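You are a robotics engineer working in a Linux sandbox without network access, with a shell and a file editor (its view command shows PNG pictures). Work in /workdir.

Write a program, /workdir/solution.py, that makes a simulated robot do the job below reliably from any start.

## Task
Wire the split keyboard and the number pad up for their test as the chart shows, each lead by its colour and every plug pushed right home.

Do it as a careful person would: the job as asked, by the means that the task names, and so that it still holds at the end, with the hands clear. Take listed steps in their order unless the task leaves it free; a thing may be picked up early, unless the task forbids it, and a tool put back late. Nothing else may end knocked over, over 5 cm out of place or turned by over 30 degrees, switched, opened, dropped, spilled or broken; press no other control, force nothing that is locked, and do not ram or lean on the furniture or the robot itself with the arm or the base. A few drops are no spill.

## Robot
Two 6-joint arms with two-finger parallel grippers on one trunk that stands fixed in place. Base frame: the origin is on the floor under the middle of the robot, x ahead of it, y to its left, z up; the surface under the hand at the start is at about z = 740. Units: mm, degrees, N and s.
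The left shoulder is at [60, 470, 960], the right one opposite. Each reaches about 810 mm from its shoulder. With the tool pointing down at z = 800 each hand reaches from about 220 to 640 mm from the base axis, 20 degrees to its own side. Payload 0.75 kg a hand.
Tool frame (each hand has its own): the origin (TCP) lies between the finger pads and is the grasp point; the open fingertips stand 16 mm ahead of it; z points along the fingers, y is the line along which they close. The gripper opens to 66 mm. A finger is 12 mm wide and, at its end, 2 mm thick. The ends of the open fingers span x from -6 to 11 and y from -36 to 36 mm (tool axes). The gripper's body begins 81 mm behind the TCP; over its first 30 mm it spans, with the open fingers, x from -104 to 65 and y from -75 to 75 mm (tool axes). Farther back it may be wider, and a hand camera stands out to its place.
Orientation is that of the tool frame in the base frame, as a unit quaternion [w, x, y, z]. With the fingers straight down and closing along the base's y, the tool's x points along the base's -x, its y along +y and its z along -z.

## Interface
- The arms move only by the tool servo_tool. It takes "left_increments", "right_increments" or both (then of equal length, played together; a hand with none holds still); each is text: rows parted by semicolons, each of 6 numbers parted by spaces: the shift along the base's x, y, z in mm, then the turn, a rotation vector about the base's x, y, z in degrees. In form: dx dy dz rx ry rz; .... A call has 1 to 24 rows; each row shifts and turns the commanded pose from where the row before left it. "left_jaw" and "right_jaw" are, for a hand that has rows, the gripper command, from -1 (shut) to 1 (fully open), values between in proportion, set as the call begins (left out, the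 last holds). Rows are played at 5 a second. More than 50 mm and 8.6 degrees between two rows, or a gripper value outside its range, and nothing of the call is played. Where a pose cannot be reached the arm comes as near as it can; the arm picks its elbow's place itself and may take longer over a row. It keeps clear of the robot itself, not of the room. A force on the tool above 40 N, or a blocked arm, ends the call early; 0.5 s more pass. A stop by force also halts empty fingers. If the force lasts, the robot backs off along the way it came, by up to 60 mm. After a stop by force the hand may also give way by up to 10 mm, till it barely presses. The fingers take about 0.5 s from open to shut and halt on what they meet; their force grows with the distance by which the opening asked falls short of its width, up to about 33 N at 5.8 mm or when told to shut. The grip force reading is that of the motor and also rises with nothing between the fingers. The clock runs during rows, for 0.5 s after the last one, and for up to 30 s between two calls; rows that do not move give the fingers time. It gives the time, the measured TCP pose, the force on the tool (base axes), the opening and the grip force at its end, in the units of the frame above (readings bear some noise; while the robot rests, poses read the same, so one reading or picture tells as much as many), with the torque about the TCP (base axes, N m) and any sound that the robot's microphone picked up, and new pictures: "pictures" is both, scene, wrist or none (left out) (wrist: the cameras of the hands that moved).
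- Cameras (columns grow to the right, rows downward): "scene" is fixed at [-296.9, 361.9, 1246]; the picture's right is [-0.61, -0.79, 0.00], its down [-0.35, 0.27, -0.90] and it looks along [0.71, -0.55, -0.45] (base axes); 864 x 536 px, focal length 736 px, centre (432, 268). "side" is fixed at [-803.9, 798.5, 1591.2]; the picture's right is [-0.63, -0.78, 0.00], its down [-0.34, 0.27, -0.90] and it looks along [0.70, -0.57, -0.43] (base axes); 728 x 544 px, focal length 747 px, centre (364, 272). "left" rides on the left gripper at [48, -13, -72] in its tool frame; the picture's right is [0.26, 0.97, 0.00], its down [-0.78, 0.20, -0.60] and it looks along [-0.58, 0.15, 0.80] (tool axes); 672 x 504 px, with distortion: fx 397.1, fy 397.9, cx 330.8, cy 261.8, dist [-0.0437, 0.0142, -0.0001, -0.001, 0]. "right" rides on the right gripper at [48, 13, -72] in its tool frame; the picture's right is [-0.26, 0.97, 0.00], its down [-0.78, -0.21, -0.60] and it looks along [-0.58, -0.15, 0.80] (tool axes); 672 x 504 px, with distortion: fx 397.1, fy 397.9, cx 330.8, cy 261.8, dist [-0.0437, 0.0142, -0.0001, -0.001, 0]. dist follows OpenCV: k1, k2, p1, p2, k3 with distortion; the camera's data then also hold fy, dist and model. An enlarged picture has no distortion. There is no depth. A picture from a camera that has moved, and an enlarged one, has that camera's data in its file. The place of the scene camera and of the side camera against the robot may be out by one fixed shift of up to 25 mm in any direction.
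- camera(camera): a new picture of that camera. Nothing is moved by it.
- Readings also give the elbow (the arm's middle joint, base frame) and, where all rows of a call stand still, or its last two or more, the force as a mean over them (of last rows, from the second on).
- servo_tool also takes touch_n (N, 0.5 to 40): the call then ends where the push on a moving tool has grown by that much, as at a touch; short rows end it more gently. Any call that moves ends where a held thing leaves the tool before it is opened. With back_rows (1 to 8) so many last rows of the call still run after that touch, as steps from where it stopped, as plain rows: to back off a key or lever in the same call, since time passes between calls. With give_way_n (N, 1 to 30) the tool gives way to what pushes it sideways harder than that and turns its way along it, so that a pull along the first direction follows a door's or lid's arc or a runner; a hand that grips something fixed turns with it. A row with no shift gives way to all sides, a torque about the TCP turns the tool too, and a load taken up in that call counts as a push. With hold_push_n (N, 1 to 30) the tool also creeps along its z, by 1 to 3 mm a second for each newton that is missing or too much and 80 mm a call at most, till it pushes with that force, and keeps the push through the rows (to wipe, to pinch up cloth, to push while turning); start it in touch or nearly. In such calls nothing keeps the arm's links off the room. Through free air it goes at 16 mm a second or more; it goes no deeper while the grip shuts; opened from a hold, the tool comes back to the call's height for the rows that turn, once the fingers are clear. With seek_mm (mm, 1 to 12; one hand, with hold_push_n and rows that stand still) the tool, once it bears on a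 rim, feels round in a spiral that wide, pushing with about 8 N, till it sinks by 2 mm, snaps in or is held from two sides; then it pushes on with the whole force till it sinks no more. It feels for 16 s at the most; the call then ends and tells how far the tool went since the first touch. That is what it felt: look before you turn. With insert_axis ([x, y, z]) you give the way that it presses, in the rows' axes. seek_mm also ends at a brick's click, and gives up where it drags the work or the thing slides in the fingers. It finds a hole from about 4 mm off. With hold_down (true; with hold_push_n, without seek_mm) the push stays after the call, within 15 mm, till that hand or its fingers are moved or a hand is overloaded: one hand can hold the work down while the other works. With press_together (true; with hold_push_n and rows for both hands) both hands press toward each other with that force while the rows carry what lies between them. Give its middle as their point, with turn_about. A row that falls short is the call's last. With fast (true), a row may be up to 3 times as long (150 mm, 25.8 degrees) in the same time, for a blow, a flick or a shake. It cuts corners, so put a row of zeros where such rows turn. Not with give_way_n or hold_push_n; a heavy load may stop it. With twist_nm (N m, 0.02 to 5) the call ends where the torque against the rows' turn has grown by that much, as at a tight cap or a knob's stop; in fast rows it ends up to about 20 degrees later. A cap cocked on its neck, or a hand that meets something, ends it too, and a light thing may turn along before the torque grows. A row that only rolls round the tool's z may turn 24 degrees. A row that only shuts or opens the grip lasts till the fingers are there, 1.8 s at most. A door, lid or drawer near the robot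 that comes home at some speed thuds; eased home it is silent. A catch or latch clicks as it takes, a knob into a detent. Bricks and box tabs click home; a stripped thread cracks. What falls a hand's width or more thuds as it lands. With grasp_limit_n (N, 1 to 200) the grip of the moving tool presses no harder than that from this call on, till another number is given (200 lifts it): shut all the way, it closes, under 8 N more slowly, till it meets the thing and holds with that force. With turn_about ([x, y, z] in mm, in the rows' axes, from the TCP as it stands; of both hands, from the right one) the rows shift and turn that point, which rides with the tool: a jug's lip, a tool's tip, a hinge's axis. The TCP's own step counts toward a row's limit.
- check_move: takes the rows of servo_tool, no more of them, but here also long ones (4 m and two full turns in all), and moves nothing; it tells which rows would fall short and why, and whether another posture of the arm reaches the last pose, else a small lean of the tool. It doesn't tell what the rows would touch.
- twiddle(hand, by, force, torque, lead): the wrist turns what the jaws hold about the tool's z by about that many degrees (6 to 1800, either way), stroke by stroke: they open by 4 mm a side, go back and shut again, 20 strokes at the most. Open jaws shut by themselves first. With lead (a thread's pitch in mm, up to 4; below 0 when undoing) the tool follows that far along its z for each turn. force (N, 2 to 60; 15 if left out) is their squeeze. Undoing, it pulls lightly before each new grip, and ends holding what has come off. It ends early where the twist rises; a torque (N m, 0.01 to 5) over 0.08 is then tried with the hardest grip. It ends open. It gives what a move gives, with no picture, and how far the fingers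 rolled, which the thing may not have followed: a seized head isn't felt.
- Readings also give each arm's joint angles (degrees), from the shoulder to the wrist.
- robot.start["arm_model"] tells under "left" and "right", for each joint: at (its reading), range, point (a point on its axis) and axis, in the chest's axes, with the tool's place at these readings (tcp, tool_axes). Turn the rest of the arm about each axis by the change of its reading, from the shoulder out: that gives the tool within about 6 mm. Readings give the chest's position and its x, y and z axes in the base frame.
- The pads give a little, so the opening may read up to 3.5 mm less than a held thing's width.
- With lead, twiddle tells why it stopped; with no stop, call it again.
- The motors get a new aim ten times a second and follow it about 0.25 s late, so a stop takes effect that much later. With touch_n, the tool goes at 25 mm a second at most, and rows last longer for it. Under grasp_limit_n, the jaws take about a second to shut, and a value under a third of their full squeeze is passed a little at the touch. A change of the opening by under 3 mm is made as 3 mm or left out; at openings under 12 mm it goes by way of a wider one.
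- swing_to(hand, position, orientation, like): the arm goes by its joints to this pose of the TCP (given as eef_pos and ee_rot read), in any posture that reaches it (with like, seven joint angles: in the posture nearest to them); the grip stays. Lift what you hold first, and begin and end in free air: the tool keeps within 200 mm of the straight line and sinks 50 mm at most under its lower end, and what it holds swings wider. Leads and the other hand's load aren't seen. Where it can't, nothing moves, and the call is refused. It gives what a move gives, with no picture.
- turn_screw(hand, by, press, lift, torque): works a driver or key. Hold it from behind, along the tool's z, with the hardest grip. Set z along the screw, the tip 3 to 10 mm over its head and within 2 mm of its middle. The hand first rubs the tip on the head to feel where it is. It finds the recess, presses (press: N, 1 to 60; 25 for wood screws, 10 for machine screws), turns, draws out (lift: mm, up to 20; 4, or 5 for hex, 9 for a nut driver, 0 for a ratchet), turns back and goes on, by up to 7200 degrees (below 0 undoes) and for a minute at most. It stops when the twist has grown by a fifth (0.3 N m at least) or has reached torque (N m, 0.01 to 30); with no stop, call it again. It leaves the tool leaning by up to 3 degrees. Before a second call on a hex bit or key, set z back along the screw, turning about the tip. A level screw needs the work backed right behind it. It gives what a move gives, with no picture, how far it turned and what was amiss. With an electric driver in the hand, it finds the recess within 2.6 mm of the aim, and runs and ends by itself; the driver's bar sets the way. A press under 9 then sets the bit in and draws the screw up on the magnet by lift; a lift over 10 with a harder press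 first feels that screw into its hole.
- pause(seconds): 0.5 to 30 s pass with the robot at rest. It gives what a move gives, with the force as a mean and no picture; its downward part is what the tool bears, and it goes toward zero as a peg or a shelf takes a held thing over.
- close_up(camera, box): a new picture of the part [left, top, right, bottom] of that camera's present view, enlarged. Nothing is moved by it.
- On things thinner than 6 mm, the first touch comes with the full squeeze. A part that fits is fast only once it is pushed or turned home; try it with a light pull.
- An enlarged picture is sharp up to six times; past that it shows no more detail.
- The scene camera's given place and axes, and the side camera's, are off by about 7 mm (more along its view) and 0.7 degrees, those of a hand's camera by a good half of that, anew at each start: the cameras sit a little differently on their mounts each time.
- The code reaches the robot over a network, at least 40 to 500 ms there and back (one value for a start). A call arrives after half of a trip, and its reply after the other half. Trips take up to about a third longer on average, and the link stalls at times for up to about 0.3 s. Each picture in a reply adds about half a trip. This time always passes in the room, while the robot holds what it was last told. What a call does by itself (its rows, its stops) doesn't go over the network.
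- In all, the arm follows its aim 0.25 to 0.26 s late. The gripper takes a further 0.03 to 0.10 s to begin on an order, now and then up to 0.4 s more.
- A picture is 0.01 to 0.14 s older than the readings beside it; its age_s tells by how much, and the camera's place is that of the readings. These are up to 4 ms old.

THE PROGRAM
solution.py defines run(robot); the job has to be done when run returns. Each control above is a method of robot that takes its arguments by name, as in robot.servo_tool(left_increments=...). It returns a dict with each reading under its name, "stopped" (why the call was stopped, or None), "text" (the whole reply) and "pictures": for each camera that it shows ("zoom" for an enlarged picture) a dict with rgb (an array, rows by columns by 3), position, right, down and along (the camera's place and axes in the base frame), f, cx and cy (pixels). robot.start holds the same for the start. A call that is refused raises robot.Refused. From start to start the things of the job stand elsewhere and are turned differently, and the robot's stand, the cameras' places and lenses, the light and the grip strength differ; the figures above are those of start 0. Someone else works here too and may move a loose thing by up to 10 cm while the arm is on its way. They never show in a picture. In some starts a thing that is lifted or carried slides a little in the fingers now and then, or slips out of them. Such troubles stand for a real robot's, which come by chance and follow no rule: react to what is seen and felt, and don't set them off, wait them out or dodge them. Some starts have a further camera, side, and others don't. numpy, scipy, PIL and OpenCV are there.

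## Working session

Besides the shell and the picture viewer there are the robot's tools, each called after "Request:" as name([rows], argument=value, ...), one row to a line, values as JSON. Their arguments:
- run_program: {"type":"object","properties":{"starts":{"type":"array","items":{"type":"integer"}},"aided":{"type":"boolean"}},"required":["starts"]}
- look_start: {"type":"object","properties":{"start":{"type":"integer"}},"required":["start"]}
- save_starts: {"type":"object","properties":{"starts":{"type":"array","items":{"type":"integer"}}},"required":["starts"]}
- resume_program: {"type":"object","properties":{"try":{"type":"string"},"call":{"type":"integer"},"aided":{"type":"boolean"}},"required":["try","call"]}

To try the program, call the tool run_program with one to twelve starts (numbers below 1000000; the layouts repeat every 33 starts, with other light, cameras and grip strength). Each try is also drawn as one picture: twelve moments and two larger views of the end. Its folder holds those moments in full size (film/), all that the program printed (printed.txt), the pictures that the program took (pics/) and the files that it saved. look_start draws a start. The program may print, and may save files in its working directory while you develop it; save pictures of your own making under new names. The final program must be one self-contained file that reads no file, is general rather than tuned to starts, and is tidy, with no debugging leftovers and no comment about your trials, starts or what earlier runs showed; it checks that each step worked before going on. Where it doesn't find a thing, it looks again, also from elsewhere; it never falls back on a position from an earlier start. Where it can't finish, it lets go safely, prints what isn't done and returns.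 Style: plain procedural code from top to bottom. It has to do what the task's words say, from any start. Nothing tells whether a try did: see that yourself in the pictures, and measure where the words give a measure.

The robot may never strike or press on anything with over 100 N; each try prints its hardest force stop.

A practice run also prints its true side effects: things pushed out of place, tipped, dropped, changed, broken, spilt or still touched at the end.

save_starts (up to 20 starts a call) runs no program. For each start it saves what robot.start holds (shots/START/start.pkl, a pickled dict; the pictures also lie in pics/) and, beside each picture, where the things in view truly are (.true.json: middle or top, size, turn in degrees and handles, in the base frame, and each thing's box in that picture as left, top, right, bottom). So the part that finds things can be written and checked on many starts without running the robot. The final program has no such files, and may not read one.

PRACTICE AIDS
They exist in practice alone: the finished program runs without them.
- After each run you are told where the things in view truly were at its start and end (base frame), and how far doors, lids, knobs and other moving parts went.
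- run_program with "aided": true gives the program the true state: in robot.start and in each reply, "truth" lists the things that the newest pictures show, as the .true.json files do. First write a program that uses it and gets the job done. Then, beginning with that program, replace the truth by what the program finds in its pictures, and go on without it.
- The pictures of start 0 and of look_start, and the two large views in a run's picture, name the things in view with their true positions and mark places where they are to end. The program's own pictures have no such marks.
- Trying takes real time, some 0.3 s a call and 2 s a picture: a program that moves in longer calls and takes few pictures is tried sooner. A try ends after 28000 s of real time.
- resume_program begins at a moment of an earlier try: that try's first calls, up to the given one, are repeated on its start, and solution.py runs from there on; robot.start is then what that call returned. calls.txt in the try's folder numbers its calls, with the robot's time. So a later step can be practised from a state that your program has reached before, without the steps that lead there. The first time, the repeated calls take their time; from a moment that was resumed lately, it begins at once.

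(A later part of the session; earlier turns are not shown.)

Request:
run_program(starts=[19,26,0,2])

```text
start 19: the program ran to its end; ended at 730 s after 517 calls; force stops 4, the hardest at 40 N; side effects: none; picture: runs/015_start19/film.png
truly, at the start (base frame, mm): red test lead middle [439.0, 130.0, 743.0]; red small jack plug middle [441.0, 284.0, 745.0], turned -1.0 degrees; red small jack plug middle [438.0, -24.0, 745.0], turned 180.0 degrees; blue test lead middle [292.0, 52.0, 742.0]; blue narrow usb plug middle [280.0, 292.0, 744.0], turned 3.0 degrees; blue wide usb plug middle [303.0, -189.0, 745.0], turned -177.0 degrees; yellow test lead middle [375.0, 132.0, 743.0]; yellow narrow usb plug middle [387.0, 297.0, 744.0], turned -4.0 degrees; yellow wide usb plug middle [362.0, -34.0, 745.0], turned 176.0 degrees; white test lead middle [438.0, -275.0, 743.0]; white large jack plug middle [441.0, -108.0, 747.0], turned -1.0 degrees; white large jack plug middle [438.0, -442.0, 747.0], turned 180.0 degrees; black test lead middle [303.0, -387.0, 743.0]; black power plug middle [349.0, -217.0, 746.0], turned -15.0 degrees; black power plug middle [257.0, -558.0, 746.0], turned 165.0 degrees; left keyboard half middle [522.0, 75.0, 786.0], turned 90.0 degrees
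truly, at the end (base frame, mm): red test lead middle [436.0, 168.0, 745.0]; red small jack plug middle [362.0, 295.0, 746.0], turned 41.0 degrees; red small jack plug middle [402.0, 55.0, 745.0], turned 110.0 degrees; blue test lead middle [292.0, 52.0, 742.0]; blue narrow usb plug middle [280.0, 292.0, 744.0], turned 3.0 degrees; blue wide usb plug middle [303.0, -189.0, 745.0], turned -177.0 degrees; yellow test lead middle [410.0, 176.0, 743.0]; yellow narrow usb plug middle [337.0, 309.0, 744.0], turned 38.0 degrees; yellow wide usb plug middle [362.0, 47.0, 745.0], turned 121.0 degrees; white test lead middle [376.0, -323.0, 772.0]; white large jack plug middle [466.0, -254.0, 780.0], turned 90.0 degrees; white large jack plug middle [466.0, -397.0, 780.0], turned 90.0 degrees; black test lead middle [373.0, -402.0, 769.0]; black power plug middle [456.0, -302.0, 780.0], turned -90.0 degrees; black power plug middle [456.0, -497.0, 780.0], turned -90.0 degrees; right keyboard half middle [511.0, 211.0, 786.0], turned 90.0 degrees
Not done: the red lead is not in the LINK socket of the left half.
Not done: the yellow lead is not in the PAD socket of the tester.

start 26: the program ran to its end; ended at 825 s after 563 calls; force stops 11, the hardest at 47 N; side effects: none; picture: runs/015_start26/film.png
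truly, at the start (base frame, mm): red test lead middle [383.0, 111.0, 743.0]; red small jack plug middle [422.0, 260.0, 745.0], turned -15.0 degrees; red small jack plug middle [345.0, -38.0, 745.0], turned 166.0 degrees; blue test lead middle [324.0, -86.0, 742.0]; blue narrow usb plug middle [381.0, 147.0, 744.0], turned -22.0 degrees; blue wide usb plug middle [288.0, -325.0, 745.0], turned 172.0 degrees; yellow test lead middle [330.0, 64.0, 743.0]; yellow narrow usb plug middle [355.0, 227.0, 744.0], turned -12.0 degrees; yellow wide usb plug middle [304.0, -100.0, 745.0], turned 171.0 degrees; white test lead middle [393.0, -307.0, 743.0]; white large jack plug middle [376.0, -140.0, 747.0], turned 6.0 degrees; white large jack plug middle [413.0, -472.0, 747.0], turned -174.0 degrees; black test lead middle [387.0, -415.0, 744.0]; black power plug middle [426.0, -242.0, 746.0], turned -13.0 degrees; black power plug middle [347.0, -587.0, 746.0], turned 167.0 degrees; left keyboard half middle [522.0, 75.0, 786.0], turned 90.0 degrees
truly, at the end (base frame, mm): red test lead middle [383.0, 111.0, 743.0]; red small jack plug middle [422.0, 260.0, 745.0], turned -15.0 degrees; red small jack plug middle [345.0, -38.0, 745.0], turned 166.0 degrees; blue test lead middle [324.0, -86.0, 742.0]; blue narrow usb plug middle [381.0, 147.0, 744.0], turned -22.0 degrees; blue wide usb plug middle [288.0, -325.0, 745.0], turned 172.0 degrees; yellow test lead middle [330.0, 64.0, 743.0]; yellow narrow usb plug middle [355.0, 227.0, 744.0], turned -12.0 degrees; yellow wide usb plug middle [304.0, -100.0, 745.0], turned 171.0 degrees; white test lead middle [409.0, -327.0, 750.0]; white large jack plug middle [363.0, -192.0, 748.0], turned 54.0 degrees; white large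 jack plug middle [466.0, -397.0, 780.0], turned 90.0 degrees; black test lead middle [387.0, -308.0, 763.0]; black power plug middle [426.0, -195.0, 746.0], turned 178.0 degrees; black power plug middle [456.0, -302.0, 780.0], turned -90.0 degrees; right keyboard half middle [520.0, 222.0, 786.0], turned 87.0 degrees
Not done: the white lead is not in the MIC socket of the tester.
Not done: the black lead is not in the OUT socket of the supply.

start 0: the program ran to its end; ended at 752 s after 538 calls; force stops 0; side effects: none; picture: runs/015_start0/film.png
truly, at the start (base frame, mm): red test lead middle [428.0, 57.0, 743.0]; red small jack plug middle [404.0, 209.0, 745.0], turned 9.0 degrees; red small jack plug middle [453.0, -95.0, 745.0], turned -171.0 degrees; blue test lead middle [278.0, -84.0, 742.0]; blue narrow usb plug middle [271.0, 155.0, 744.0], turned 7.0 degrees; yellow test lead middle [315.0, 58.0, 743.0]; yellow narrow usb plug middle [278.0, 219.0, 744.0], turned 15.0 degrees; yellow wide usb plug middle [351.0, -105.0, 745.0], turned -167.0 degrees; white test lead middle [411.0, -300.0, 743.0]; white large jack plug middle [416.0, -133.0, 747.0], turned -2.0 degrees; white large jack plug middle [407.0, -467.0, 747.0], turned 178.0 degrees; black test lead middle [295.0, -406.0, 743.0]; black power plug middle [298.0, -230.0, 746.0], turned -1.0 degrees; black power plug middle [294.0, -583.0, 746.0], turned 179.0 degrees; left keyboard half middle [522.0, 25.0, 786.0], turned 90.0 degrees; number pad middle [517.0, -106.0, 786.0], turned 88.0 degrees
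truly, at the end (base frame, mm): red test lead middle [389.0, 170.0, 754.0]; red small jack plug middle [386.0, 317.0, 735.0], turned 8.0 degrees; red small jack plug middle [457.0, 66.0, 780.0], turned -94.0 degrees; blue test lead middle [278.0, -84.0, 742.0]; blue narrow usb plug middle [271.0, 155.0, 744.0], turned 7.0 degrees; blue wide usb plug middle [272.0, -325.0, 745.0], turned 178.0 degrees; yellow test lead middle [360.0, 271.0, 745.0]; yellow wide usb plug middle [349.0, 142.0, 745.0], turned 138.0 degrees; white test lead middle [328.0, -369.0, 757.0]; white large jack plug middle [466.0, -304.0, 780.0], turned -90.0 degrees; white large jack plug middle [268.0, -465.0, 748.0], turned -148.0 degrees; black test lead middle [378.0, -440.0, 766.0]; black power plug middle [456.0, -352.0, 780.0], turned -90.0 degrees; black power plug middle [456.0, -547.0, 780.0], turned -90.0 degrees; right keyboard half middle [504.0, 168.0, 785.0], turned 91.0 degrees; left keyboard half middle [520.0, 27.0, 786.0], turned 87.0 degrees
Not done: the white lead is not in the OUT socket of the microphone.
Not done: the yellow lead is not in the PAD socket of the tester.

start 2: the program ran to its end; ended at 547 s after 377 calls; force stops 0; side effects: none; picture: runs/015_start2/film.png
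truly, at the start (base frame, mm): red test lead middle [430.0, 125.0, 743.0]; red small jack plug middle [400.0, 276.0, 745.0], turned 11.0 degrees; red small jack plug middle [461.0, -25.0, 745.0], turned -169.0 degrees; blue test lead middle [354.0, -94.0, 742.0]; blue narrow usb plug middle [405.0, 141.0, 744.0], turned -12.0 degrees; blue wide usb plug middle [302.0, -330.0, 745.0], turned 168.0 degrees; yellow test lead middle [324.0, -1.0, 743.0]; yellow narrow usb plug middle [291.0, 161.0, 744.0], turned 12.0 degrees; yellow wide usb plug middle [359.0, -163.0, 745.0], turned -167.0 degrees; white test lead middle [397.0, -369.0, 743.0]; white large jack plug middle [403.0, -202.0, 747.0], turned -2.0 degrees; white large jack plug middle [394.0, -536.0, 747.0], turned 179.0 degrees; black test lead middle [241.0, -308.0, 743.0]; black power plug middle [241.0, -131.0, 746.0], turned 0.0 degrees; black power plug middle [243.0, -485.0, 746.0], turned -180.0 degrees; left keyboard half middle [515.0, 75.0, 786.0], turned 95.0 degrees
truly, at the end (base frame, mm): red test lead middle [430.0, 125.0, 743.0]; red small jack plug middle [400.0, 276.0, 745.0], turned 11.0 degrees; red small jack plug middle [461.0, -25.0, 745.0], turned -169.0 degrees; blue test lead middle [354.0, -94.0, 742.0]; blue narrow usb plug middle [405.0, 141.0, 744.0], turned -12.0 degrees; blue wide usb plug middle [302.0, -330.0, 745.0], turned 168.0 degrees; yellow test lead middle [324.0, -1.0, 743.0]; yellow narrow usb plug middle [291.0, 161.0, 744.0], turned 12.0 degrees; yellow wide usb plug middle [359.0, -163.0, 745.0], turned -167.0 degrees; white test lead middle [377.0, -331.0, 767.0]; white large jack plug middle [466.0, -254.0, 780.0], turned -90.0 degrees; white large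 jack plug middle [466.0, -397.0, 780.0], turned -90.0 degrees; black test lead middle [241.0, -308.0, 743.0]; black power plug middle [241.0, -131.0, 746.0], turned 0.0 degrees; black power plug middle [243.0, -485.0, 746.0], turned -180.0 degrees; right keyboard half middle [520.0, 217.0, 786.0], turned 93.0 degrees
Not done: the black lead is not in the POWER socket of the tester.
Not done: the black lead is not in the OUT socket of the supply.
```

```bash
cd /workdir; grep -v '^    #' runs/015_start19/out.txt | grep -v -e candidate -e '^survey' | cut -c1-170 | head -230
```

```text
mount left [-1.56  2.29 -3.91 -0.34  0.01  0.13] 0.95
mount right [ 3.53 -3.88  6.65 -0.    0.05 -0.23] 0.96
tester [ 475.04 -233.24  784.46   -1.36   -1.27    0.16] 0.90
pushed right half 3.28 [ 3.28 -0.4  -5.58]
socket right half LINK left 20 [460.74 215.04 769.76  -1.8    0.68  -0.66] 6 [array([0.  , 0.01])]
pushed left half 6.32 [ 6.32 -1.48 -6.22]
socket left half LINK left 20 [467.38  77.9  775.67  -1.22   2.14  -0.51] 5 [array([0.02, 0.01])]
socket left half USB left 20 [468.3   77.6  772.15  -2.35   2.64  -1.1 ] 8 [array([0.02, 0.01])]
pushed number pad 3.53 [ 3.53  3.29 -2.59]
socket number pad USB right 20 [472.54 -47.86 783.34  -0.95  -1.06  -0.21] 6 [array([ 0.01, -0.02])]
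socket tester PAD right 20 [ 472.83 -229.75  783.47   -0.87   -1.67    0.3 ] 32 [array([0.06, 0.04])]
socket tester KEYS right 20 [ 472.8  -229.48  782.46   -1.06   -1.12    0.32] 31 [array([-0.01,  0.02])]
socket tester MIC right 20 [ 471.84 -229.6   781.29   -1.26   -1.21    0.31] 34 [array([ 0.02, -0.04])]
socket tester POWER right 20 [ 471.06 -229.59  779.8    -1.34   -0.86    0.39] 27 [array([0.  , 0.02])]
socket microphone OUT right 20 [ 470.86 -396.52  780.8    -1.1    -0.17    0.51] 17 [array([-0.01,  0.08])]
socket supply OUT right 20 [ 469.62 -495.52  779.94   -0.92    0.18    0.54] 15 [array([-0.01,  0.14])]
CHECKPOINT 64 white tester
overview 271.00 -110 [array([ 454., -112.,   90.]), array([ 484.21, -339.57,  170.  ])] 0
PLUG white large jack [ 444.13 -109.1   746.64   -0.6     0.95   89.22] 0.69 tester row 472.10 crowd 0.01
RAKE
overview 271.00 -110 [array([ 382., -108.,   90.]), array([ 484.21, -337.57,  170.  ])] 1
PLUG white large jack [ 374.2  -108.22  747.17   -2.17   -1.42   89.44] 0.68 tester row 472.10 crowd 0.10
DRAW OUT 58 right (np.float64(0.025053922293631556), (np.float64(-0.4869802258498732), np.float64(-49.99593294638872), np.float64(0.0)))
down [-1.24  0.58 -0.16 -0.12 -0.47  0.04]
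eased [-0.39  2.07 -0.01 -0.37 -0.22 -0.02]
overview 271.00 -110 [array([ 380.43, -156.21,   80.  ]), array([ 484.21, -331.57,  170.  ])] 3
PLUG white large jack [ 372.94 -155.12  746.81   -1.36   -0.07   80.32] 0.68 tester row 471.68 crowd 0.09
DRAW OUT 42 right (np.float64(0.025745508279735548), (np.float64(23.685208701547655), np.float64(-39.53526109669492), np.float64(0.0)))
down [-1.7  -0.43  0.97  0.12 -0.26  0.11]
eased [-1.63  0.06  0.86 -0.19 -0.24  0.22]
overview 271.00 -110 [array([ 412.79, -190.84,   70.  ]), array([ 484.21, -335.57,  170.  ])] 1
PLUG white large jack [ 401.   -188.52  747.45    0.11   -0.2    73.54] 0.67 tester row 471.37 crowd 0.03
down [ 0.58  1.77  0.25 -0.19 -0.03  0.22]
eased [ 1.35  1.96  0.08 -0.22  0.2   0.32]
gripped 13.40 [-14.32  -2.24  16.7    1.51  21.77   0.12]
held [-18.83  -0.4   16.22  -0.55  18.1   -0.56] 0.63
held [-18.67  -0.23  16.18  -0.45  15.67   0.62] 0.67
face [ 470.78 -227.54  781.01   -0.93   -1.24    0.6 ] 4 4 wwwc 0.15
held [-18.95  -0.31  16.41  -0.16  14.91   0.63] 0.65
face [ 470.07 -227.96  780.81   -1.15   -1.78    0.36] 6 6 wwwwww 0.21
CHECKPOINT 129 enter
ready [-0.84  0.15  0.18]
feel 0 1.86 [1.65 0.94] [-2.5 -1.8  2.2]
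feel 1 4.29 [-0.12  2.55] [ 1.3  3.9 -2. ]
push 4 [11.79 -0.24  0.69] 0 [-10.2  -3.6   2.4]
push 4 [14.    0.12 -0.  ] 0 [-15.7  -6.2   5.8]
push 12 [17.12 -0.02  0.34] 0 [-4.5  4.  -2.8]
push 12 [19.66 -0.28  0.24] 0 [-18.7  -4.4   1.3]
push 12 [19.81 -0.31 -0.09] 0 [-21.7  -6.2   3.8]
push 20 [20.31  0.3  -0.48] 0 [-30.2  -5.8   2.2]
push 28 [20.71  0.26 -0.49] 0 [-29.8  -2.1  -5.7]
held [-18.72  -0.13  15.95  -0.47  14.11   0.86] 0.61
face [ 470.51 -228.29  780.04   -1.21   -1.18    0.4 ] 10 10 wwwwwwwwwc 0.20
SEEN large jack tester 0 False [19.93  0.84  1.28]
held [-18.84   0.43  18.37   0.21  20.17   0.23] 0.66
face [ 470.4  -227.87  780.12   -1.14   -1.34    0.44] 10 10 wwwwwwwwwc 0.17
ready [0.22 2.18 0.58]
feel 0 0.39 [1.22 0.15] [-5.4 -2.9  2.6]
feel 1 4.38 [1.07 3.62] [-7.1 -3.   2.5]
push 4 [11.22  0.67  1.11] 0 [-8.5 -3.7  1.7]
push 4 [18.02  0.45  1.05] 0 [-9.  -3.6  2.1]
push 4 [19.72  0.71  0.37] 0 [-16.5  -6.8   7.8]
push 12 [20.72  0.95  0.4 ] 0 [-9.7  4.4  6.7]
push 20 [27.64  0.77  2.18] 0 [-16.6  -0.9  -0.9]
push 20 [31.11  0.51  1.87] 1 [-25.9  -5.3   3.3]
push 28 [31.57  0.99  0.7 ] 1 [-37.9  -6.2   4.6]
held [-18.26   0.09  18.35   0.18  20.54  -0.21] 0.63
face [ 470.89 -227.75  780.36   -1.11   -1.13    0.42] 12 12 wwwwwwwwwwwc 0.20
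SEEN large jack tester 1 True [0.53 0.31 0.22]
CHECKPOINT 162 white microphone
overview 271.00 -290 [array([ 484.21, -190.43, -170.  ]), array([ 487.28, -513.  , -140.  ])] 4
overview 271.00 -470 [array([ 383.  , -516.12,  -60.  ]), array([ 485.88, -387.  , -150.  ]), array([ 484.21, -434.43, -170.  ]), array([ 484., -482.,  180.])] 6
PLUG white large jack [ 379.33 -508.57  749.27   -0.64   -4.94  -63.75] 0.71 microphone row 469.55 crowd 0.08
DRAW OUT 50 right (np.float64(0.026966875771024724), (np.float64(-42.257686038672226), np.float64(18.054874000247022), np.float64(-0.0)))
down [ 0.35 -0.33  0.51 -0.37 -0.01  0.06]
eased [-0.01  1.14 -1.77 -0.77 -0.03  0.25]
overview 271.00 -290 [array([ 348.79, -503.16,  -70.  ]), array([ 485.88, -185.  , -150.  ]), array([ 487.28, -513.  , -140.  ])] 3
PLUG white large jack [ 337.9  -491.4   751.05   -4.65   -2.6   -70.28] 0.61 microphone row 469.60 crowd 0.06
down [ 0.68  0.36 -0.31  0.03  0.06  0.27]
eased [ 0.97 -1.39 -1.7   0.51  0.21  0.77]
gripped 13.60 [-14.82  -0.69  18.57  -2.82  19.33   1.24]
held [-13.42   0.38  18.1    0.68  18.17   0.62] 0.72
held [-13.51   0.21  18.25  -1.23  18.02   0.54] 0.69
face [ 470.33 -394.37  780.5    -0.87   -0.4     0.58] 4 4 wwwc 0.04
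held [-13.57   0.18  18.3   -1.62  17.73   0.58] 0.73
face [ 470.46 -394.25  780.26   -0.85   -0.34    0.69] 4 4 wwwc 0.03
CHECKPOINT 204 enter
ready [-1.04  0.46 -0.4 ]
feel 0 -0.46 [-0.09 -0.51] [-5.5 -0.7  1.5]
feel 1 2.34 [0.83 2.71] [-6.4  0.6 -2.1]
feel 2 6.36 [1.01 4.58] [-7.9 -2.7  1.7]
push 4 [12.15 -0.02  0.77] 1 [-11.8  -0.7   3.8]
push 4 [18.2  -0.07  0.63] 1 [-14.1  -0.8   4.9]
push 4 [19.52  0.12 -1.07] 1 [-16.   -1.2   8.2]
push 12 [19.78  0.18 -0.97] 1 [-3.7  0.9 -4.2]
push 20 [24.15  0.07  1.29] 1 [-7.   1.9 -9.8]
push 20 [28.76  0.08  1.36] 1 [-23.4  -0.9  -1.5]
push 28 [30.77 -0.35  1.05] 2 [-36.9  -3.1   2.1]
held [-12.97   0.17  18.37   0.94  19.12  -0.21] 0.74
face [ 470.59 -394.9   779.99   -0.99   -0.16    0.66] 6 6 wwwwcc 0.11
SEEN large jack microphone 0 True [0.09 0.14 0.45]
CHECKPOINT 222 black tester
overview 271.00 -290 [array([ 361.  , -215.88,   60.  ]), array([ 485.88, -479.  ,  150.  ]), array([ 484.84, -377.21,  160.  ])] 1
PLUG black power [ 358.65 -211.78  741.63    0.49    1.13   58.36] 0.79 tester row 471.16 crowd 0.00
down [ 0.17 -0.01 -2.46 -0.21  0.07  0.68]
eased [-0.03  1.42 -3.45 -0.32  0.27  0.7 ]
gripped 10.50 [-12.38  -0.32  20.58   3.63  18.18  -0.09]
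held [-13.4    0.17  18.69  -0.41  18.98   0.81] 0.90
held [-13.21   0.18  18.74  -0.2   18.9    0.85] 0.89
face [ 469.93 -227.66  779.68   -1.14   -0.68    0.4 ] 11 9 wwwwwwwww 0.40
held [-13.23   0.17  18.76  -0.15  18.89   0.81] 0.89
face [ 470.25 -227.62  779.7    -1.07   -0.5     0.56] 10 8 wwwwwwww 0.10
CHECKPOINT 243 enter
ready [ 0.36  0.14 -0.48]
feel 0 0.91 [ 0.36 -0.16] [-9.9 -3.4  5.9]
feel 1 1.11 [ 0.33 -0.03] [-3.2  2.5  2.9]
feel 2 2.16 [0.4  1.05] [-3.5  0.9  1.7]
feel 3 3.76 [0.7  1.87] [-14.1  -4.5   6. ]
push 4 [ 5.66 -0.12 -0.71] 2 [-16.8  -4.4   5. ]
push 12 [ 6.51 -0.14 -0.51] 2 [-5.7  5.  -4.1]
push 20 [10.36 -0.17  1.25] 3 [-24.4  -4.8  -2.4]
push 28 [11.31 -0.   -0.35] 3 [-37.3  -5.8   4. ]
held [-12.62   0.07  18.74   0.06  18.44   0.35] 0.78
face [ 470.47 -227.88  778.71   -1.21   -0.72    0.5 ] 12 10 wwwwwwwwwc 0.21
SEEN power tester 0 True [1.11 0.09 0.32]
CHECKPOINT 257 black supply
overview 271.00 -470 [array([ 253.57, -573.79, -100.  ]), array([ 484., -442.,  180.])] 0
PLUG black power [ 250.8  -564.64  760.43  -12.19  -11.4  -103.35] 0.71 supply row 469.55 crowd 0.00
down [ 0.03  0.28 -2.76 -0.2  -0.01  0.16]
eased [-0.17  1.57 -5.46 -0.52  0.27  0.55]
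gripped 10.50 [-13.41  -2.11  21.56  -3.91  12.72   1.1 ]
held [-10.35   0.04  18.64   1.43  18.26   0.28] 0.83
held [-9.91  0.14 18.28 -0.09 18.23  0.19] 0.88
face [ 470.01 -493.86  780.36   -0.86    0.16    0.52] 2 2 wc 0.00
held [-9.91  0.1  18.28 -0.13 18.24  0.11] 0.90
face [ 469.71 -493.82  780.02   -0.84    0.16    0.51] 3 3 wwc 0.01
CHECKPOINT 278 enter
ready [-0.65  0.01 -0.45]
feel 0 1.74 [-0.08  1.44] [-4.1  1.5  3.7]
feel 1 2.18 [0.13 1.65] [-12.7   0.    5.7]
feel 2 4.83 [0.86 3.65] [-8.9  1.6  6.1]
push 4 [ 6.14 -0.55  0.1 ] 3 [-17.6  -0.4   8. ]
push 12 [ 8.68 -0.19  0.26] 3 [-10.4   0.2  -1.5]
push 20 [10.94 -0.18  0.27] 4 [-31.1   0.    5.4]
push 28 [11.45 -0.61 -0.09] 4 [-35.7  -0.6   5.1]
held [-9.99  0.16 18.31  0.98 15.88  0.5 ] 0.71
face [ 470.71 -494.57  779.98   -0.9     0.19    0.7 ] 6 6 wwwwcc 0.01
SEEN power supply 0 True [1.03 0.27 0.36]
CHECKPOINT 291 red left half
overview 271.00 230 [] 1
overview 271.00 70 [] 1
overview 181.00 230 [] 2
overview 271.00 -110 [] 3
overview 181.00 70 [array([416., -38., -90.])] 4
PLUG red small jack [441.68 -41.43 743.76   0.05  -1.21 -90.45] 0.75 left half row 472.40 crowd 0.09
RAKE
overview 271.00 230 [] 3
overview 271.00 70 [array([ 345.21,  -43.16, -110.  ])] 3
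PLUG red small jack [ 370.04  -41.63  741.98    0.91    1.05 -107.45] 0.65 left half row 472.41 crowd 0.32
DRAW OUT 42 left (np.float64(0.04697126380390125), (np.float64(-32.4330551269023), np.float64(46.874807258886875), np.float64(0.0)))
down [-1.49  0.78  0.47 -0.55 -0.44  0.14]
eased [-1.98  0.94  0.46 -0.64 -0.5   0.15]
overview 271.00 230 [array([ 305.  ,    9.28, -130.  ])] 2
PLUG red small jack [ 305.51   10.24  749.71   -7.12   -1.64 -136.01] 0.74 left half row 470.39 crowd 0.40
DRAW OUT 66 left (np.float64(0.027483471089232596), (np.float64(45.86398748604673), np.float64(2.5016868917493937), np.float64(-0.0)))
down [-1.54 -0.13 -2.07 -0.44 -0.1  -0.1 ]
eased [-1.42 -0.98 -2.2  -0.1   0.02  0.08]
overview 271.00 230 [array([ 339.28,   -1.  , -140.  ]), array([440., 140., -90.])] 3
PLUG red small jack [ 349.38   11.72  748.09   -5.03   -0.94 -145.91] 0.76 left half row 470.33 crowd 0.09
DRAW OUT 42 left (np.float64(0.03962095718194629), (np.float64(12.165651904356322), np.float64(44.41370109495554), np.float64(-0.0)))
down [-0.74 -0.58  1.3   0.13 -0.05 -0.1 ]
eased [-0.76 -0.58  1.2   0.02 -0.08 -0.09]
overview 271.00 230 [array([446.43, 148.21, -80.  ])] 5
overview 271.00 70 [] 9
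overview 181.00 230 [array([444.43, 146.21, -80.  ])] 13
overview 271.00 -110 [] 14
overview 181.00 70 [] 19
overview 271.00 -290 [] 19
overview 181.00 -110 [] 19
overview 271.00 -470 [] 19
overview 181.00 -290 [] 19
overview 271.00 -600 [] 19
overview 181.00 -470 [] 19
overview 181.00 -600 [] 19
PLUG red small jack [407.12 293.48 745.66  -0.63   0.36 117.2 ] 0.80 left half row 460.29 crowd 0.07
RAKE
CHECKPOINT 414 yellow tester
overview 271.00 -110 [array([ 327.21,  -47.16, -110.  ])] 0
PLUG yellow wide usb [ 322.11  -45.63  742.29    0.73   -6.93 -109.86] 0.93 tester row 472.57 crowd 0.14
DRAW OUT 66 left (np.float64(0.03282085734056646), (np.float64(40.11650024195263), np.float64(22.688003960244238), np.float64(0.0)))
down [-0.39 -0.58 -0.64 -0.2  -0.35  0.34]
eased [ 0.44 -1.11 -0.89 -0.15 -0.19  0.5 ]
overview 271.00 -110 [] 1
overview 271.00 70 [array([ 329.21,  -29.16, -110.  ])] 2
PLUG yellow wide usb [ 350.87  -24.37  743.07    0.18   -2.5  -112.09] 0.89 tester row 471.74 crowd 0.13
DRAW OUT 50 left (np.float64(0.05161236426432758), (np.float64(-36.74578625664643), np.float64(68.85950293037165), np.float64(-0.0)))
down [ 0.48 -1.45  0.89 -0.05  0.17  0.01]
eased [ 0.85 -2.37  0.82  0.14  0.29 -0.  ]
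overview 271.00 -110 [array([ 304.84,   53.21, -160.  ])] 1
PLUG yellow wide usb [ 287.8    55.22  751.9     1.12    0.3  -162.73] 0.88 tester row 468.64 crowd 0.21
DRAW OUT 58 left (np.float64(0.024305197245699368), (np.float64(24.51575554804013), np.float64(39.034440346304976), np.float64(0.0)))
down [-0.42  1.98 -4.88 -0.86  0.46  0.15]
eased [-0.86  2.77 -8.36 -1.09  0.55  0.3 ]
overview 271.00 -110 [array([ 334.21,   77.57, -170.  ])] 1
PLUG yellow wide usb [ 317.57   80.52  747.28   11.95   -1.3  -175.93] 0.84 tester row 467.61 crowd 0.19
DRAW OUT 42 left (np.float64(0.031308859605165), (np.float64(36.488615639796414), np.float64(-27.670959540593817), np.float64(0.0)))
down [-0.38 -0.55  0.84 -0.25  0.12 -0.03]
eased [-0.65 -1.27  0.78 -0.02  0.13  0.07]
overview 271.00 -110 [] 1
overview 271.00 70 [array([ 335.88,   29.  , -150.  ])] 3
PLUG yellow wide usb [ 345.81   32.6   748.     -9.06   -3.42 -153.45] 0.95 tester row 469.52 crowd 0.17
DRAW OUT 42 left (np.float64(0.03674470618892785), (np.float64(11.18849629057474), np.float64(55.67845766074633), np.float64(-0.0)))
down [-3.73  5.1  -5.43 -0.63  0.05  0.56]
eased [-4.36  4.07 -6.23 -0.15  0.04  0.63]
```

```bash
cd /workdir; for s in 26 0 2; do echo == $s; grep -v '^    #' runs/015_start$s/out.txt | grep -v -e candidate -e '^survey' -e '^socket' -e '^down' -e '^eased' -e '^held' -e '^face' -e '^push ' -e '^mount' | sed 's/np.float64//g; s/array//g' | awk '/^feel/{f=f" "$3; next} {if(f){print "feel",f; f=""} print}' | cut -c1-150; done
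```

```text
== 26
tester [ 463.69 -227.42  775.5     1.1     1.62    1.  ] 0.92
pushed right half 13.21 [13.21  0.14 -7.96]
pushed left half 3.49 [ 3.49 -2.22 -3.13]
pushed number pad 1.42 [ 1.42  1.87 -4.53]
CHECKPOINT 65 white tester
overview 267.99 -110 [([ 365.57, -132.21,  100.  ]), ([ 408.79, -356.84,   70.  ]), ([482., -40., 180.]), ([ 482.21, -331.57,  170.  ])] 3
overview 267.99 -290 [([ 363.57, -122.21,  100.  ]), ([ 482.21, -313.57,  170.  ]), ([ 482.84, -417.21,  160.  ])] 12
overview 267.99 70 [([493.57, -62.21, 100.  ])] 18
overview 177.99 -110 [([491.21, -78.84, 110.  ]), ([ 371.57, -128.21,  100.  ]), ([493.57,  55.79, 100.  ]), ([480.,  58., 180.]), ([480., -76., 180.]
overview 267.99 -470 [] 32
overview 177.99 -290 [] 37
overview 267.99 -600 [] 40
overview 267.99 230 [([482.21,  78.43, 170.  ])] 44
overview 177.99 70 [([ 482.21, -103.57,  170.  ]), ([493.57,  33.79, 100.  ])] 48
overview 177.99 -470 [([ 482.21, -357.57,  170.  ])] 53
overview 177.99 -600 [] 53
overview 177.99 230 [([489.  ,  68.12, 120.  ]), ([493.57, 173.79, 100.  ])] 54
PLUG white large jack [ 413.88 -468.58  746.33    1.64    4.76  -82.79] 0.70 tester row 469.62 crowd 0.07
RAKE
overview 267.99 -110 [([ 374.43, -348.21,   80.  ])] 1
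overview 267.99 -290 [] 4
overview 267.99 70 [([493.57, -72.21, 100.  ])] 11
overview 177.99 -110 [([ 481.28, -327.  ,  140.  ]), ([ 341.57, -138.21,  100.  ])] 17
overview 267.99 -470 [([ 478., -396.,  180.])] 22
overview 177.99 -290 [([ 482., -546.,  180.])] 26
overview 267.99 -600 [([ 487.  , -453.28,  130.  ])] 27
overview 267.99 230 [([491.21, 173.16, 110.  ])] 31
overview 177.99 70 [([ 482.21, -109.57,  170.  ]), ([482.21, 296.43, 170.  ])] 37
overview 177.99 -470 [([ 506.72, -721.  ,   40.  ]), ([ 482.21, -357.57,  170.  ])] 43
overview 177.99 -600 [] 44
overview 177.99 230 [([489.  ,  68.12, 120.  ]), ([493.57, 173.79, 100.  ])] 46
PLUG white large jack [ 350.41 -461.24  749.03    1.31   -1.27 -113.65] 0.67 tester row 469.55 crowd 0.14
DRAW OUT 58 right ((0.036708514271977445), ((-7.411808387447594), (57.83449198914002), (-0.0)))
overview 267.99 -110 [([ 329.  , -107.28,  130.  ]), ([478., -24., 180.])] 5
overview 267.99 -290 [([ 327.  , -101.28,  130.  ])] 11
PLUG white large jack [ 332.99 -109.25  752.02    4.28    1.61  135.39] 0.74 tester row 469.11 crowd 0.14
DRAW OUT 58 right ((0.0318522976943221), ((14.548304669450388), (-56.45637744911319), (-0.0)))
overview 267.99 -110 [([ 345.28, -159.  ,  140.  ]), ([482., -30., 180.])] 7
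PLUG white large jack [ 350.03 -158.5   752.44    6.85   -0.13  140.6 ] 0.72 tester row 468.67 crowd 0.09
DRAW OUT 42 right ((0.02946081522219472), ((8.005419210634944), (-45.345629341302214), (-0.0)))
overview 267.99 -110 [([ 349.88, -203.  ,  150.  ]), ([493.57, -18.21, 100.  ])] 4
PLUG white large jack [ 354.14 -201.41  751.84    6.21   -0.12  147.56] 0.71 tester row 468.27 crowd 0.09
CHECKPOINT 275 white microphone
overview 267.99 -290 [([ 324.84, -404.79, -160.  ]), ([ 489.  , -502.12, -120.  ])] 3
PLUG white large jack [ 329.46 -408.92  748.36    0.07   -0.39 -160.36] 0.65 microphone row 469.08 crowd 0.16
overview 267.99 -290 [([ 482.84, -510.79, -160.  ])] 7
overview 267.99 -470 [([ 479.28, -401.  , -140.  ]), ([ 393.16, -216.79,  -20.  ]), ([ 482.21, -452.43, -170.  ])] 8
overview 267.99 -110 [] 17
overview 177.99 -290 [] 21
overview 267.99 -600 [([ 379.  , -352.72,  -50.  ])] 21
overview 177.99 -470 [([ 482.21, -448.43, -170.  ])] 26
overview 267.99 70 [([ 371.57,  300.21, -100.  ])] 33
overview 177.99 -110 [([ 487.  ,  -16.72, -130.  ]), ([ 485.28, -345.  , -140.  ]), ([348.79, 120.84, -70.  ])] 37
overview 177.99 -600 [] 37
overview 267.99 230 [([ 482.84,  273.21, -160.  ]), ([ 487.  ,  149.28, -130.  ])] 39
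overview 177.99 70 [([ 314., -146.,  -90.]), ([317.  , 301.28, -50.  ]), ([ 485.28,  -99.  , -140.  ]), ([ 482.21,  129.57, -170.  ]), ([ 491.21,  164
overview 177.99 230 [([ 482.84,  271.21, -160.  ])] 43
PLUG white large jack [ 335.12 -340.02  750.22    2.     -2.08  151.66] 0.74 microphone row 468.64 crowd 0.07
gripped 13.50 [-14.5    1.75  16.15  -2.67  19.65   0.53]
CHECKPOINT 379 enter
ready [-0.35 -1.02 -0.28]
feel  1.09 5.37
SEEN large jack microphone 0 True [-0.05  0.48  1.  ]
CHECKPOINT 396 black tester
overview 267.99 -290 [([ 478., -354.,  180.]), ([ 464., -446.,  180.])] 5
overview 267.99 -110 [([ 482., -124.,  180.])] 10
overview 267.99 -470 [([ 482., -410.,  180.])] 13
overview 177.99 -290 [([ 140.21, -547.57,  170.  ])] 23
overview 267.99 70 [([493.57, 211.79, 100.  ])] 23
overview 177.99 -110 [([ 504.72, -361.  ,   40.  ]), ([ 494.43, -338.21,   80.  ]), ([ 482., -122.,  180.])] 26
overview 267.99 -600 [([ 480., -516.,  180.])] 27
overview 177.99 -470 [] 30
overview 267.99 230 [] 30
overview 177.99 70 [] 31
overview 177.99 -600 [([ 482., -512.,  180.])] 34
overview 177.99 230 [] 35
PLUG black power [ 352.81 -537.09  743.29   -4.3    13.38  -92.58] 0.80 tester row 469.89 crowd 0.00
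gripped 10.70 [-11.14  -2.42  24.59  -1.07  14.11  -0.01]
CHECKPOINT 467 enter
ready [-0.33 -0.39  0.24]
feel  0.05 0.91 2.57 3.93
SEEN power tester 0 True [0.21 0.79 1.32]
CHECKPOINT 482 black supply
overview 267.99 -470 [([ 482., -412.,  180.])] 4
overview 267.99 -290 [([ 478., -354.,  180.]), ([ 491.21, -469.16, -110.  ])] 7
overview 267.99 -600 [([ 480., -516.,  180.])] 7
overview 177.99 -470 [([ 180., -626.,    0.])] 8
overview 267.99 -110 [([ 414., -174.,   90.]), ([ 482.21, -123.57,  170.  ]), ([ 199.57, -249.79, -100.  ]), ([ 395.  , -357.88,   60.  ])] 12
overview 177.99 -290 [([ 141.88, -543.  ,  150.  ]), ([ 491.21, -465.16, -110.  ]), ([ 478.21, -351.57,  170.  ])] 23
overview 177.99 -600 [([ 482.21, -514.43, -170.  ])] 24
overview 267.99 70 [([493.57, 213.79, 100.  ])] 24
overview 177.99 -110 [([ 412., -172.,   90.]), ([ 480., -122.,  180.]), ([ 508.12, -363.  ,   30.  ]), ([ 492.43, -340.21,   80.  ])] 27
overview 267.99 230 [] 27
overview 177.99 70 [([493.57, 213.79, 100.  ])] 27
overview 177.99 230 [] 27
== 0
tester [ 470.36 -291.48  782.73    0.77   -0.71   -4.38] 0.92
pushed right half 1.30 [ 1.3 -3.5 -4.7]
pushed left half -1.87 [-1.87 -3.29 -4.2 ]
pushed number pad 0.69 [ 0.69  1.28 -5.77]
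CHECKPOINT 67 white tester
overview 275.73 -290 [([ 490., -524.,  180.])] 5
overview 275.73 -110 [([ 422.43, -140.21,   80.  ]), ([ 501.57, -100.21,  100.  ])] 10
PLUG white large jack [ 420.83 -132.48  747.44   -0.36    0.87   83.85] 0.76 tester row 473.24 crowd 0.07
RAKE
overview 275.73 -290 [] 6
overview 275.73 -110 [([ 376., -134.,   90.]), ([ 499.21, -150.84,  110.  ]), ([ 490., -338.,  180.]), ([ 396.43, -356.21,   80.  ])] 10
PLUG white large jack [ 374.07 -130.68  748.02    2.95    1.55   90.6 ] 0.69 tester row 473.21 crowd 0.11
DRAW OUT 58 right ((0.029824317600077224), ((-29.434460999101436), (-50.330013649636555), (0.0)))
overview 275.73 -290 [([ 353.57, -168.21,  100.  ]), ([ 377.21, -478.84,  110.  ])] 5
PLUG white large jack [ 341.42 -168.57  747.16    0.3     2.35  104.92] 0.75 tester row 473.85 crowd 0.13
DRAW OUT 66 right ((0.025750318340551224), ((38.000396827177), (-26.09372803650619), (-0.0)))
overview 275.73 -290 [([ 383.21, -198.84,  110.  ])] 4
PLUG white large jack [ 372.83 -196.23  746.47   -3.76   -3.76  113.75] 0.64 tester row 474.31 crowd 0.11
DRAW OUT 50 right ((0.02700284388628978), ((-13.246645458875335), (-44.11945038162486), (-0.0)))
overview 275.73 -290 [([ 369.  , -243.28,  130.  ])] 6
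overview 275.73 -110 [([ 357.  , -245.28,  130.  ]), ([ 501.57, -146.21,  100.  ]), ([ 490.21, -343.57,  170.  ]), ([499.21, -90.84, 110.  ])] 9
overview 275.73 -470 [([ 379.  , -245.28,  130.  ]), ([ 487.28, -377.  ,  140.  ])] 13
PLUG white large jack [ 363.31 -237.17  747.27    0.02    0.77  130.21] 0.73 tester row 474.99 crowd 0.07
gripped 13.40 [-12.93  -0.96  16.61  -0.68  22.17  -0.51]
CHECKPOINT 168 enter
ready [-1.01  0.06 -0.69]
feel  -0.64 2.30 5.87
SEEN large jack tester 0 True [0.61 0.01 1.35]
CHECKPOINT 187 white microphone
overview 275.73 -470 [([ 422.72, -527.  ,  -40.  ]), ([ 301.  , -224.72, -130.  ])] 6
PLUG white large jack [ 422.15 -513.79  749.19   -3.9    -4.67  -39.38] 0.74 microphone row 470.56 crowd 0.09
DRAW OUT 58 right ((0.032219996792254325), ((-46.02599270424396), (-1.0595994670043056), (-0.0)))
overview 275.73 -470 [([ 376.72, -521.  ,  -40.  ]), ([ 491.  , -365.88,  120.  ]), ([ 490.84, -398.79, -160.  ]), ([ 393.57, -716.21,  100.  ]), ([ 3
PLUG white large jack [ 379.01 -513.78  749.29   -1.45   -2.33  -37.49] 0.73 microphone row 470.56 crowd 0.09
DRAW OUT 66 right ((0.024361644475205346), ((-46.011146029167875), (-2.5179028632829996), (-0.0)))
overview 275.73 -470 [([ 376.72, -521.  ,  -40.  ]), ([ 490.21, -351.57,  170.  ]), ([ 490.21, -392.43, -170.  ]), ([ 308.43, -200.21,   80.  ]), ([ 3
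PLUG white large jack [ 378.94 -514.22  748.24   -2.83   -1.61  -40.65] 0.74 microphone row 470.56 crowd 0.10
DRAW OUT 66 right ((0.028524903901552573), ((-46.0958280312422), (0.038199460475998204), (-0.0)))
overview 275.73 -470 [([ 336.72, -517.  ,  -40.  ]), ([ 490.21, -353.57,  170.  ]), ([ 387.57, -716.21,  100.  ])] 6
PLUG white large jack [ 338.62 -512.55  751.07   -1.28   -4.89  -38.7 ] 0.67 microphone row 470.57 crowd 0.10
DRAW OUT 42 right ((0.08029465219045899), ((0.9435231780973626), (56.93711011303481), (-0.0)))
overview 275.73 -470 [([ 346.12, -459.  ,  -30.  ]), ([ 490.84, -398.79, -160.  ]), ([ 490.21, -351.57,  170.  ]), ([ 308.43, -200.21,   80.  ])] 4
overview 275.73 -290 [([ 332.72, -459.  ,  -40.  ]), ([ 516.12, -527.  ,  -30.  ]), ([ 501.57, -337.79, -100.  ])] 7
PLUG white large jack [ 341.18 -456.25  749.9    -0.21   -2.8   -34.13] 0.66 microphone row 470.98 crowd 0.09
DRAW OUT 42 right ((0.0354591121012425), ((-66.5735073333425), (-9.216173196330441), (-0.0)))
CHECKPOINT 274 black tester
overview 275.73 -290 [([ 304., -222.,   90.]), ([ 474.21, -439.57,  170.  ])] 2
overview 275.73 -470 [([ 318.43, -230.21,   80.  ]), ([ 490.21, -541.57,  170.  ]), ([ 478., -402.,  180.])] 5
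PLUG black power [ 302.08 -218.24  742.23   -2.29    1.1    85.01] 0.78 tester row 474.68 crowd 0.00
gripped 10.60 [-9.79  2.66 22.48 -0.21 16.74  0.16]
CHECKPOINT 301 enter
ready [-1.2  -0.64 -0.64]
feel  0.73 1.86 3.01
SEEN power tester 0 True [0.95 0.24 1.02]
CHECKPOINT 314 black supply
overview 275.73 -470 [([ 283.57, -591.79, -100.  ]), ([ 488., -400.,  180.]), ([ 486.21, -539.57,  170.  ]), ([ 472.21, -361.57,  170.  ]), ([ 472., -
PLUG black power [ 289.51 -593.73  761.82   -5.68   -3.79  -98.14] 0.68 supply row 470.29 crowd 0.00
gripped 10.60 [-12.25  -2.78  22.4   -1.16  13.45   0.4 ]
CHECKPOINT 335 enter
ready [-1.28 -0.35 -0.55]
feel  -0.14 1.98 3.59
SEEN power supply 0 True [1.04 0.66 2.96]
CHECKPOINT 348 red left half
overview 275.73 70 [] 1
overview 275.73 230 [] 2
overview 275.73 -110 [([ 464.43, -119.79,  -80.  ])] 2
PLUG red small jack [ 457.11 -110.5   743.43   -1.17   -0.72  -85.44] 0.86 left half row 472.88 crowd 0.25
RAKE
overview 275.73 70 [([ 371.57, -109.79, -100.  ])] 2
PLUG red small jack [ 367.81 -115.73  743.67    2.53    1.25 -101.16] 0.74 left half row 472.96 crowd 0.33
DRAW OUT 50 right ((0.07942644443916304), ((-5.041860990490398), (51.92071551494245), (0.0)))
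overview 275.73 70 [] 2
overview 275.73 230 [] 5
overview 275.73 -110 [([ 371.21,  -67.16, -110.  ])] 5
PLUG red small jack [ 364.43  -62.8   744.94   -2.6    -2.24 -108.39] 0.74 left half row 474.34 crowd 0.12
DRAW OUT 50 left ((0.043155120212172306), ((-12.679248179882338), (56.85074901390364), (-0.0)))
overview 275.73 70 [([ 357.  ,    5.28, -130.  ]), ([ 469.57,  128.21, -100.  ])] 3
PLUG red small jack [ 352.15    2.83  740.12   -0.86   -0.16 -126.17] 0.74 left half row 476.48 crowd 0.05
gripped 9.40 [-13.28  -0.41  19.74   0.28  21.71  -0.28]
CHECKPOINT 430 enter
ready [-0.81 -0.71 -0.54]
feel  -2.79 -2.50 -2.17 -1.77 -0.15 0.96 3.68
SEEN small jack left half 0 True [-3.16  0.46  1.92]
CHECKPOINT 448 yellow tester
overview 275.73 -110 [([ 360.43, -125.79,  -80.  ])] 0
PLUG yellow wide usb [ 356.24 -122.34  743.73   -0.25   -4.84  -81.65] 0.95 tester row 473.08 crowd 0.12
DRAW OUT 66 right ((0.03785302328246046), ((-36.78686877325432), (45.01804285223346), (-0.0)))
overview 275.73 -110 [([330.43, -75.79, -80.  ])] 0
PLUG yellow wide usb [323.85 -77.4  743.75   0.47  -5.01 -80.2 ] 0.92 tester row 473.86 crowd 0.21
DRAW OUT 66 left ((0.0753003601602378), ((23.64390139086869), (39.57145459065934), (-0.0)))
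overview 275.73 -110 [([348., -42., -90.])] 0
PLUG yellow wide usb [339.45 -38.74 743.63  -2.14  -4.02 -87.07] 0.96 tester row 475.12 crowd 0.18
DRAW OUT 66 left ((0.0467793865940241), ((-3.972205802666352), (79.70828551715151), (-0.0)))
overview 275.73 -110 [([348.,  38., -90.])] 0
PLUG yellow wide usb [337.35  47.25 740.28   1.82  -1.87 -84.55] 0.96 tester row 473.75 crowd 0.16
DRAW OUT 66 left ((0.04003455045558943), ((41.443436717035155), (39.10622410381684), (0.0)))
overview 275.73 -110 [([ 369.21,   80.84, -110.  ])] 0
PLUG yellow wide usb [ 353.42   90.1   740.18    0.2     0.14 -104.49] 0.95 tester row 467.69 crowd 0.08
DRAW OUT 66 left ((0.03456303527376128), ((-20.29052293410743), (41.391770431700515), (0.0)))
== 2
tester [ 470.52 -231.12  782.38    0.69   -0.34   -1.12] 0.90
pushed right half 7.31 [ 7.31 -4.4  -2.51]
pushed left half 1.66 [ 1.66 -5.01 -2.22]
pushed number pad 1.53 [ 1.53  2.31 -3.21]
CHECKPOINT 74 white tester
overview 271.43 -110 [([ 402., -198.,   90.]), ([ 486., -142.,  180.]), ([497.57, -66.21, 100.  ])] 5
PLUG white large jack [ 404.64 -197.6   748.71   -2.09   -3.15   87.07] 0.71 tester row 471.09 crowd 0.09
DRAW OUT 66 right ((0.03644238371055653), ((-33.17213143834466), (-63.38591054539837), (-0.0)))
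overview 271.43 -110 [([ 486.21, -139.57,  170.  ]), ([ 374.43, -260.21,   80.  ])] 4
PLUG white large jack [ 378.85 -258.82  747.44   -2.73   -2.89   80.1 ] 0.67 tester row 471.25 crowd 0.13
DRAW OUT 50 right ((0.030900167848252155), ((-23.30793493594454), (-46.6905528351578), (-0.0)))
overview 271.43 -110 [([ 348.43, -302.21,   80.  ]), ([ 486., -142.,  180.])] 4
PLUG white large jack [ 354.97 -302.01  748.54    0.53   -0.51   77.84] 0.72 tester row 471.00 crowd 0.08
gripped 13.00 [-11.65   0.66  22.19   3.03  20.89  -0.45]
CHECKPOINT 129 enter
ready [0.31 0.55 0.41]
feel  1.31 4.94
SEEN large jack tester 0 True [-1.03 -0.06 -0.01]
CHECKPOINT 146 white microphone
overview 271.43 -290 [([ 362.79, -509.16,  -70.  ]), ([ 489.28, -179.  , -140.  ]), ([ 486.21, -329.57,  170.  ]), ([ 303.  ,  -50.12, -120.  ]), ([ 4
PLUG white large jack [ 366.35 -511.45  747.51   -1.14    0.62  -71.12] 0.75 microphone row 470.71 crowd 0.09
DRAW OUT 66 right ((0.02652466716962905), ((2.865842844852186), (37.968686639096966), (-0.0)))
overview 271.43 -290 [([ 364.79, -475.16,  -70.  ]), ([ 486.21, -157.57,  170.  ]), ([ 486.21, -329.57,  170.  ]), ([ 487.88, -433.  ,  150.  ]), ([ 4
PLUG white large jack [ 366.94 -475.25  748.26   -1.09   -0.46  -74.58] 0.69 microphone row 470.65 crowd 0.07
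gripped 13.50 [-14.42  -0.94  15.14   0.39  22.26   0.28]
CHECKPOINT 183 enter
ready [-1.36 -0.49 -0.45]
feel  0.76 1.30 3.09
SEEN large jack microphone 0 True [-0.92  0.2  -0.44]
CHECKPOINT 199 black tester
overview 271.43 -290 [([ 472.84, -467.21,  160.  ]), ([ 486.21, -371.57,  170.  ])] 2
overview 271.43 -110 [([ 497.57, -154.21,  100.  ])] 4
overview 271.43 -470 [([ 486., -434.,  180.])] 5
overview 181.43 -290 [([ 246., -116.,   90.]), ([ 472.84, -469.21,  160.  ]), ([ 136.84, -545.21,  160.  ]), ([ 497.57, -468.21,  100.  ])] 14
PLUG black power [ 242.86 -115.38  741.07  -10.22   -7.53   88.55] 0.81 tester row 470.20 crowd 0.00
overview 271.43 -290 [([ 486.21, -371.57,  170.  ]), ([ 476.21, -467.57,  170.  ])] 3
overview 271.43 -110 [([ 497.57, -208.21,  100.  ])] 6
overview 271.43 -470 [([ 486., -434.,  180.])] 7
overview 181.43 -290 [([ 246., -116.,   90.]), ([ 478.84, -471.21,  160.  ]), ([ 136.84, -541.21,  160.  ]), ([ 486.21, -373.57,  170.  ])] 16
PLUG black power [ 243.76 -116.22  735.87   -2.53    2.62   88.39] 0.70 tester row 470.21 crowd 0.00
DRAW OUT 42 right ((0.03501092313502479), ((59.0146406442789), (-36.582730561064075), (0.0)))
overview 271.43 -290 [([ 477.88, -469.  ,  150.  ])] 4
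overview 271.43 -110 [([ 486.21, -135.57,  170.  ])] 6
overview 271.43 -470 [([ 486., -434.,  180.])] 7
overview 181.43 -290 [([ 246., -118.,   90.]), ([ 478.84, -471.21,  160.  ]), ([ 136.84, -545.21,  160.  ])] 17
PLUG black power [ 243.24 -115.28  739.51    0.67    4.19   88.46] 0.78 tester row 470.20 crowd 0.00
overview 271.43 -290 [([ 477.88, -469.  ,  150.  ]), ([ 486.21, -371.57,  170.  ])] 2
overview 271.43 -110 [] 5
overview 271.43 -470 [([ 486.21, -433.57,  170.  ])] 6
overview 181.43 -290 [([ 246., -116.,   90.]), ([ 478.84, -471.21,  160.  ]), ([ 136.84, -545.21,  160.  ])] 14
PLUG black power [ 243.21 -115.66  737.39   -8.68   -1.07   88.55] 0.74 tester row 470.20 crowd 0.00
DRAW OUT 42 right ((0.02727276465508984), ((13.54869296406496), (-50.07746431372071), (0.0)))
overview 271.43 -290 [([ 477.88, -469.  ,  150.  ])] 4
overview 271.43 -110 [] 8
overview 271.43 -470 [([ 486.21, -433.57,  170.  ])] 10
overview 181.43 -290 [([ 246., -118.,   90.]), ([ 472.84, -469.21,  160.  ]), ([ 136.84, -545.21,  160.  ]), ([ 486.21, -373.57,  170.  ]), ([ 497.57,
PLUG black power [ 242.94 -115.52  742.59    0.76    1.23   88.9 ] 0.81 tester row 470.20 crowd 0.00
CHECKPOINT 296 black supply
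overview 271.43 -470 [] 1
overview 271.43 -290 [([ 240., -496.,  -90.]), ([ 487.88, -499.  , -150.  ])] 4
PLUG black power [ 245.77 -500.74  743.09   -7.43   11.06  -89.57] 0.80 supply row 470.71 crowd 0.00
gripped 0.00 [-16.82  -0.86  58.99   5.13  16.57  -2.33]
overview 271.43 -470 [([ 246., -500.,  -90.])] 2
PLUG black power [ 245.77 -500.48  744.47    1.99    1.87  -90.32] 0.81 supply row 470.71 crowd 0.00
DRAW OUT 42 right ((0.039159838004175586), ((45.202095721477185), (34.703711357199104), (0.0)))
overview 271.43 -470 [([ 246., -502.,  -90.])] 1
PLUG black power [ 245.69 -500.65  743.04    3.21    0.9   -90.3 ] 0.81 supply row 470.71 crowd 0.00
gripped 0.00 [-9.58 -1.13 42.67 -1.65 15.83  1.98]
overview 271.43 -470 [([ 246., -500.,  -90.])] 1
PLUG black power [ 246.21 -500.5   740.34    9.24   -3.16  -90.22] 0.78 supply row 470.71 crowd 0.00
DRAW OUT 42 right ((0.035481751175099), ((44.6601889374495), (34.39076017338723), (0.0)))
overview 271.43 -470 [([ 246., -500.,  -90.])] 2
PLUG black power [ 245.76 -500.43  743.55    3.      2.17  -90.18] 0.81 supply row 470.71 crowd 0.01
gripped 0.00 [-13.31  -4.16  48.7    4.93  15.84  -0.11]
```

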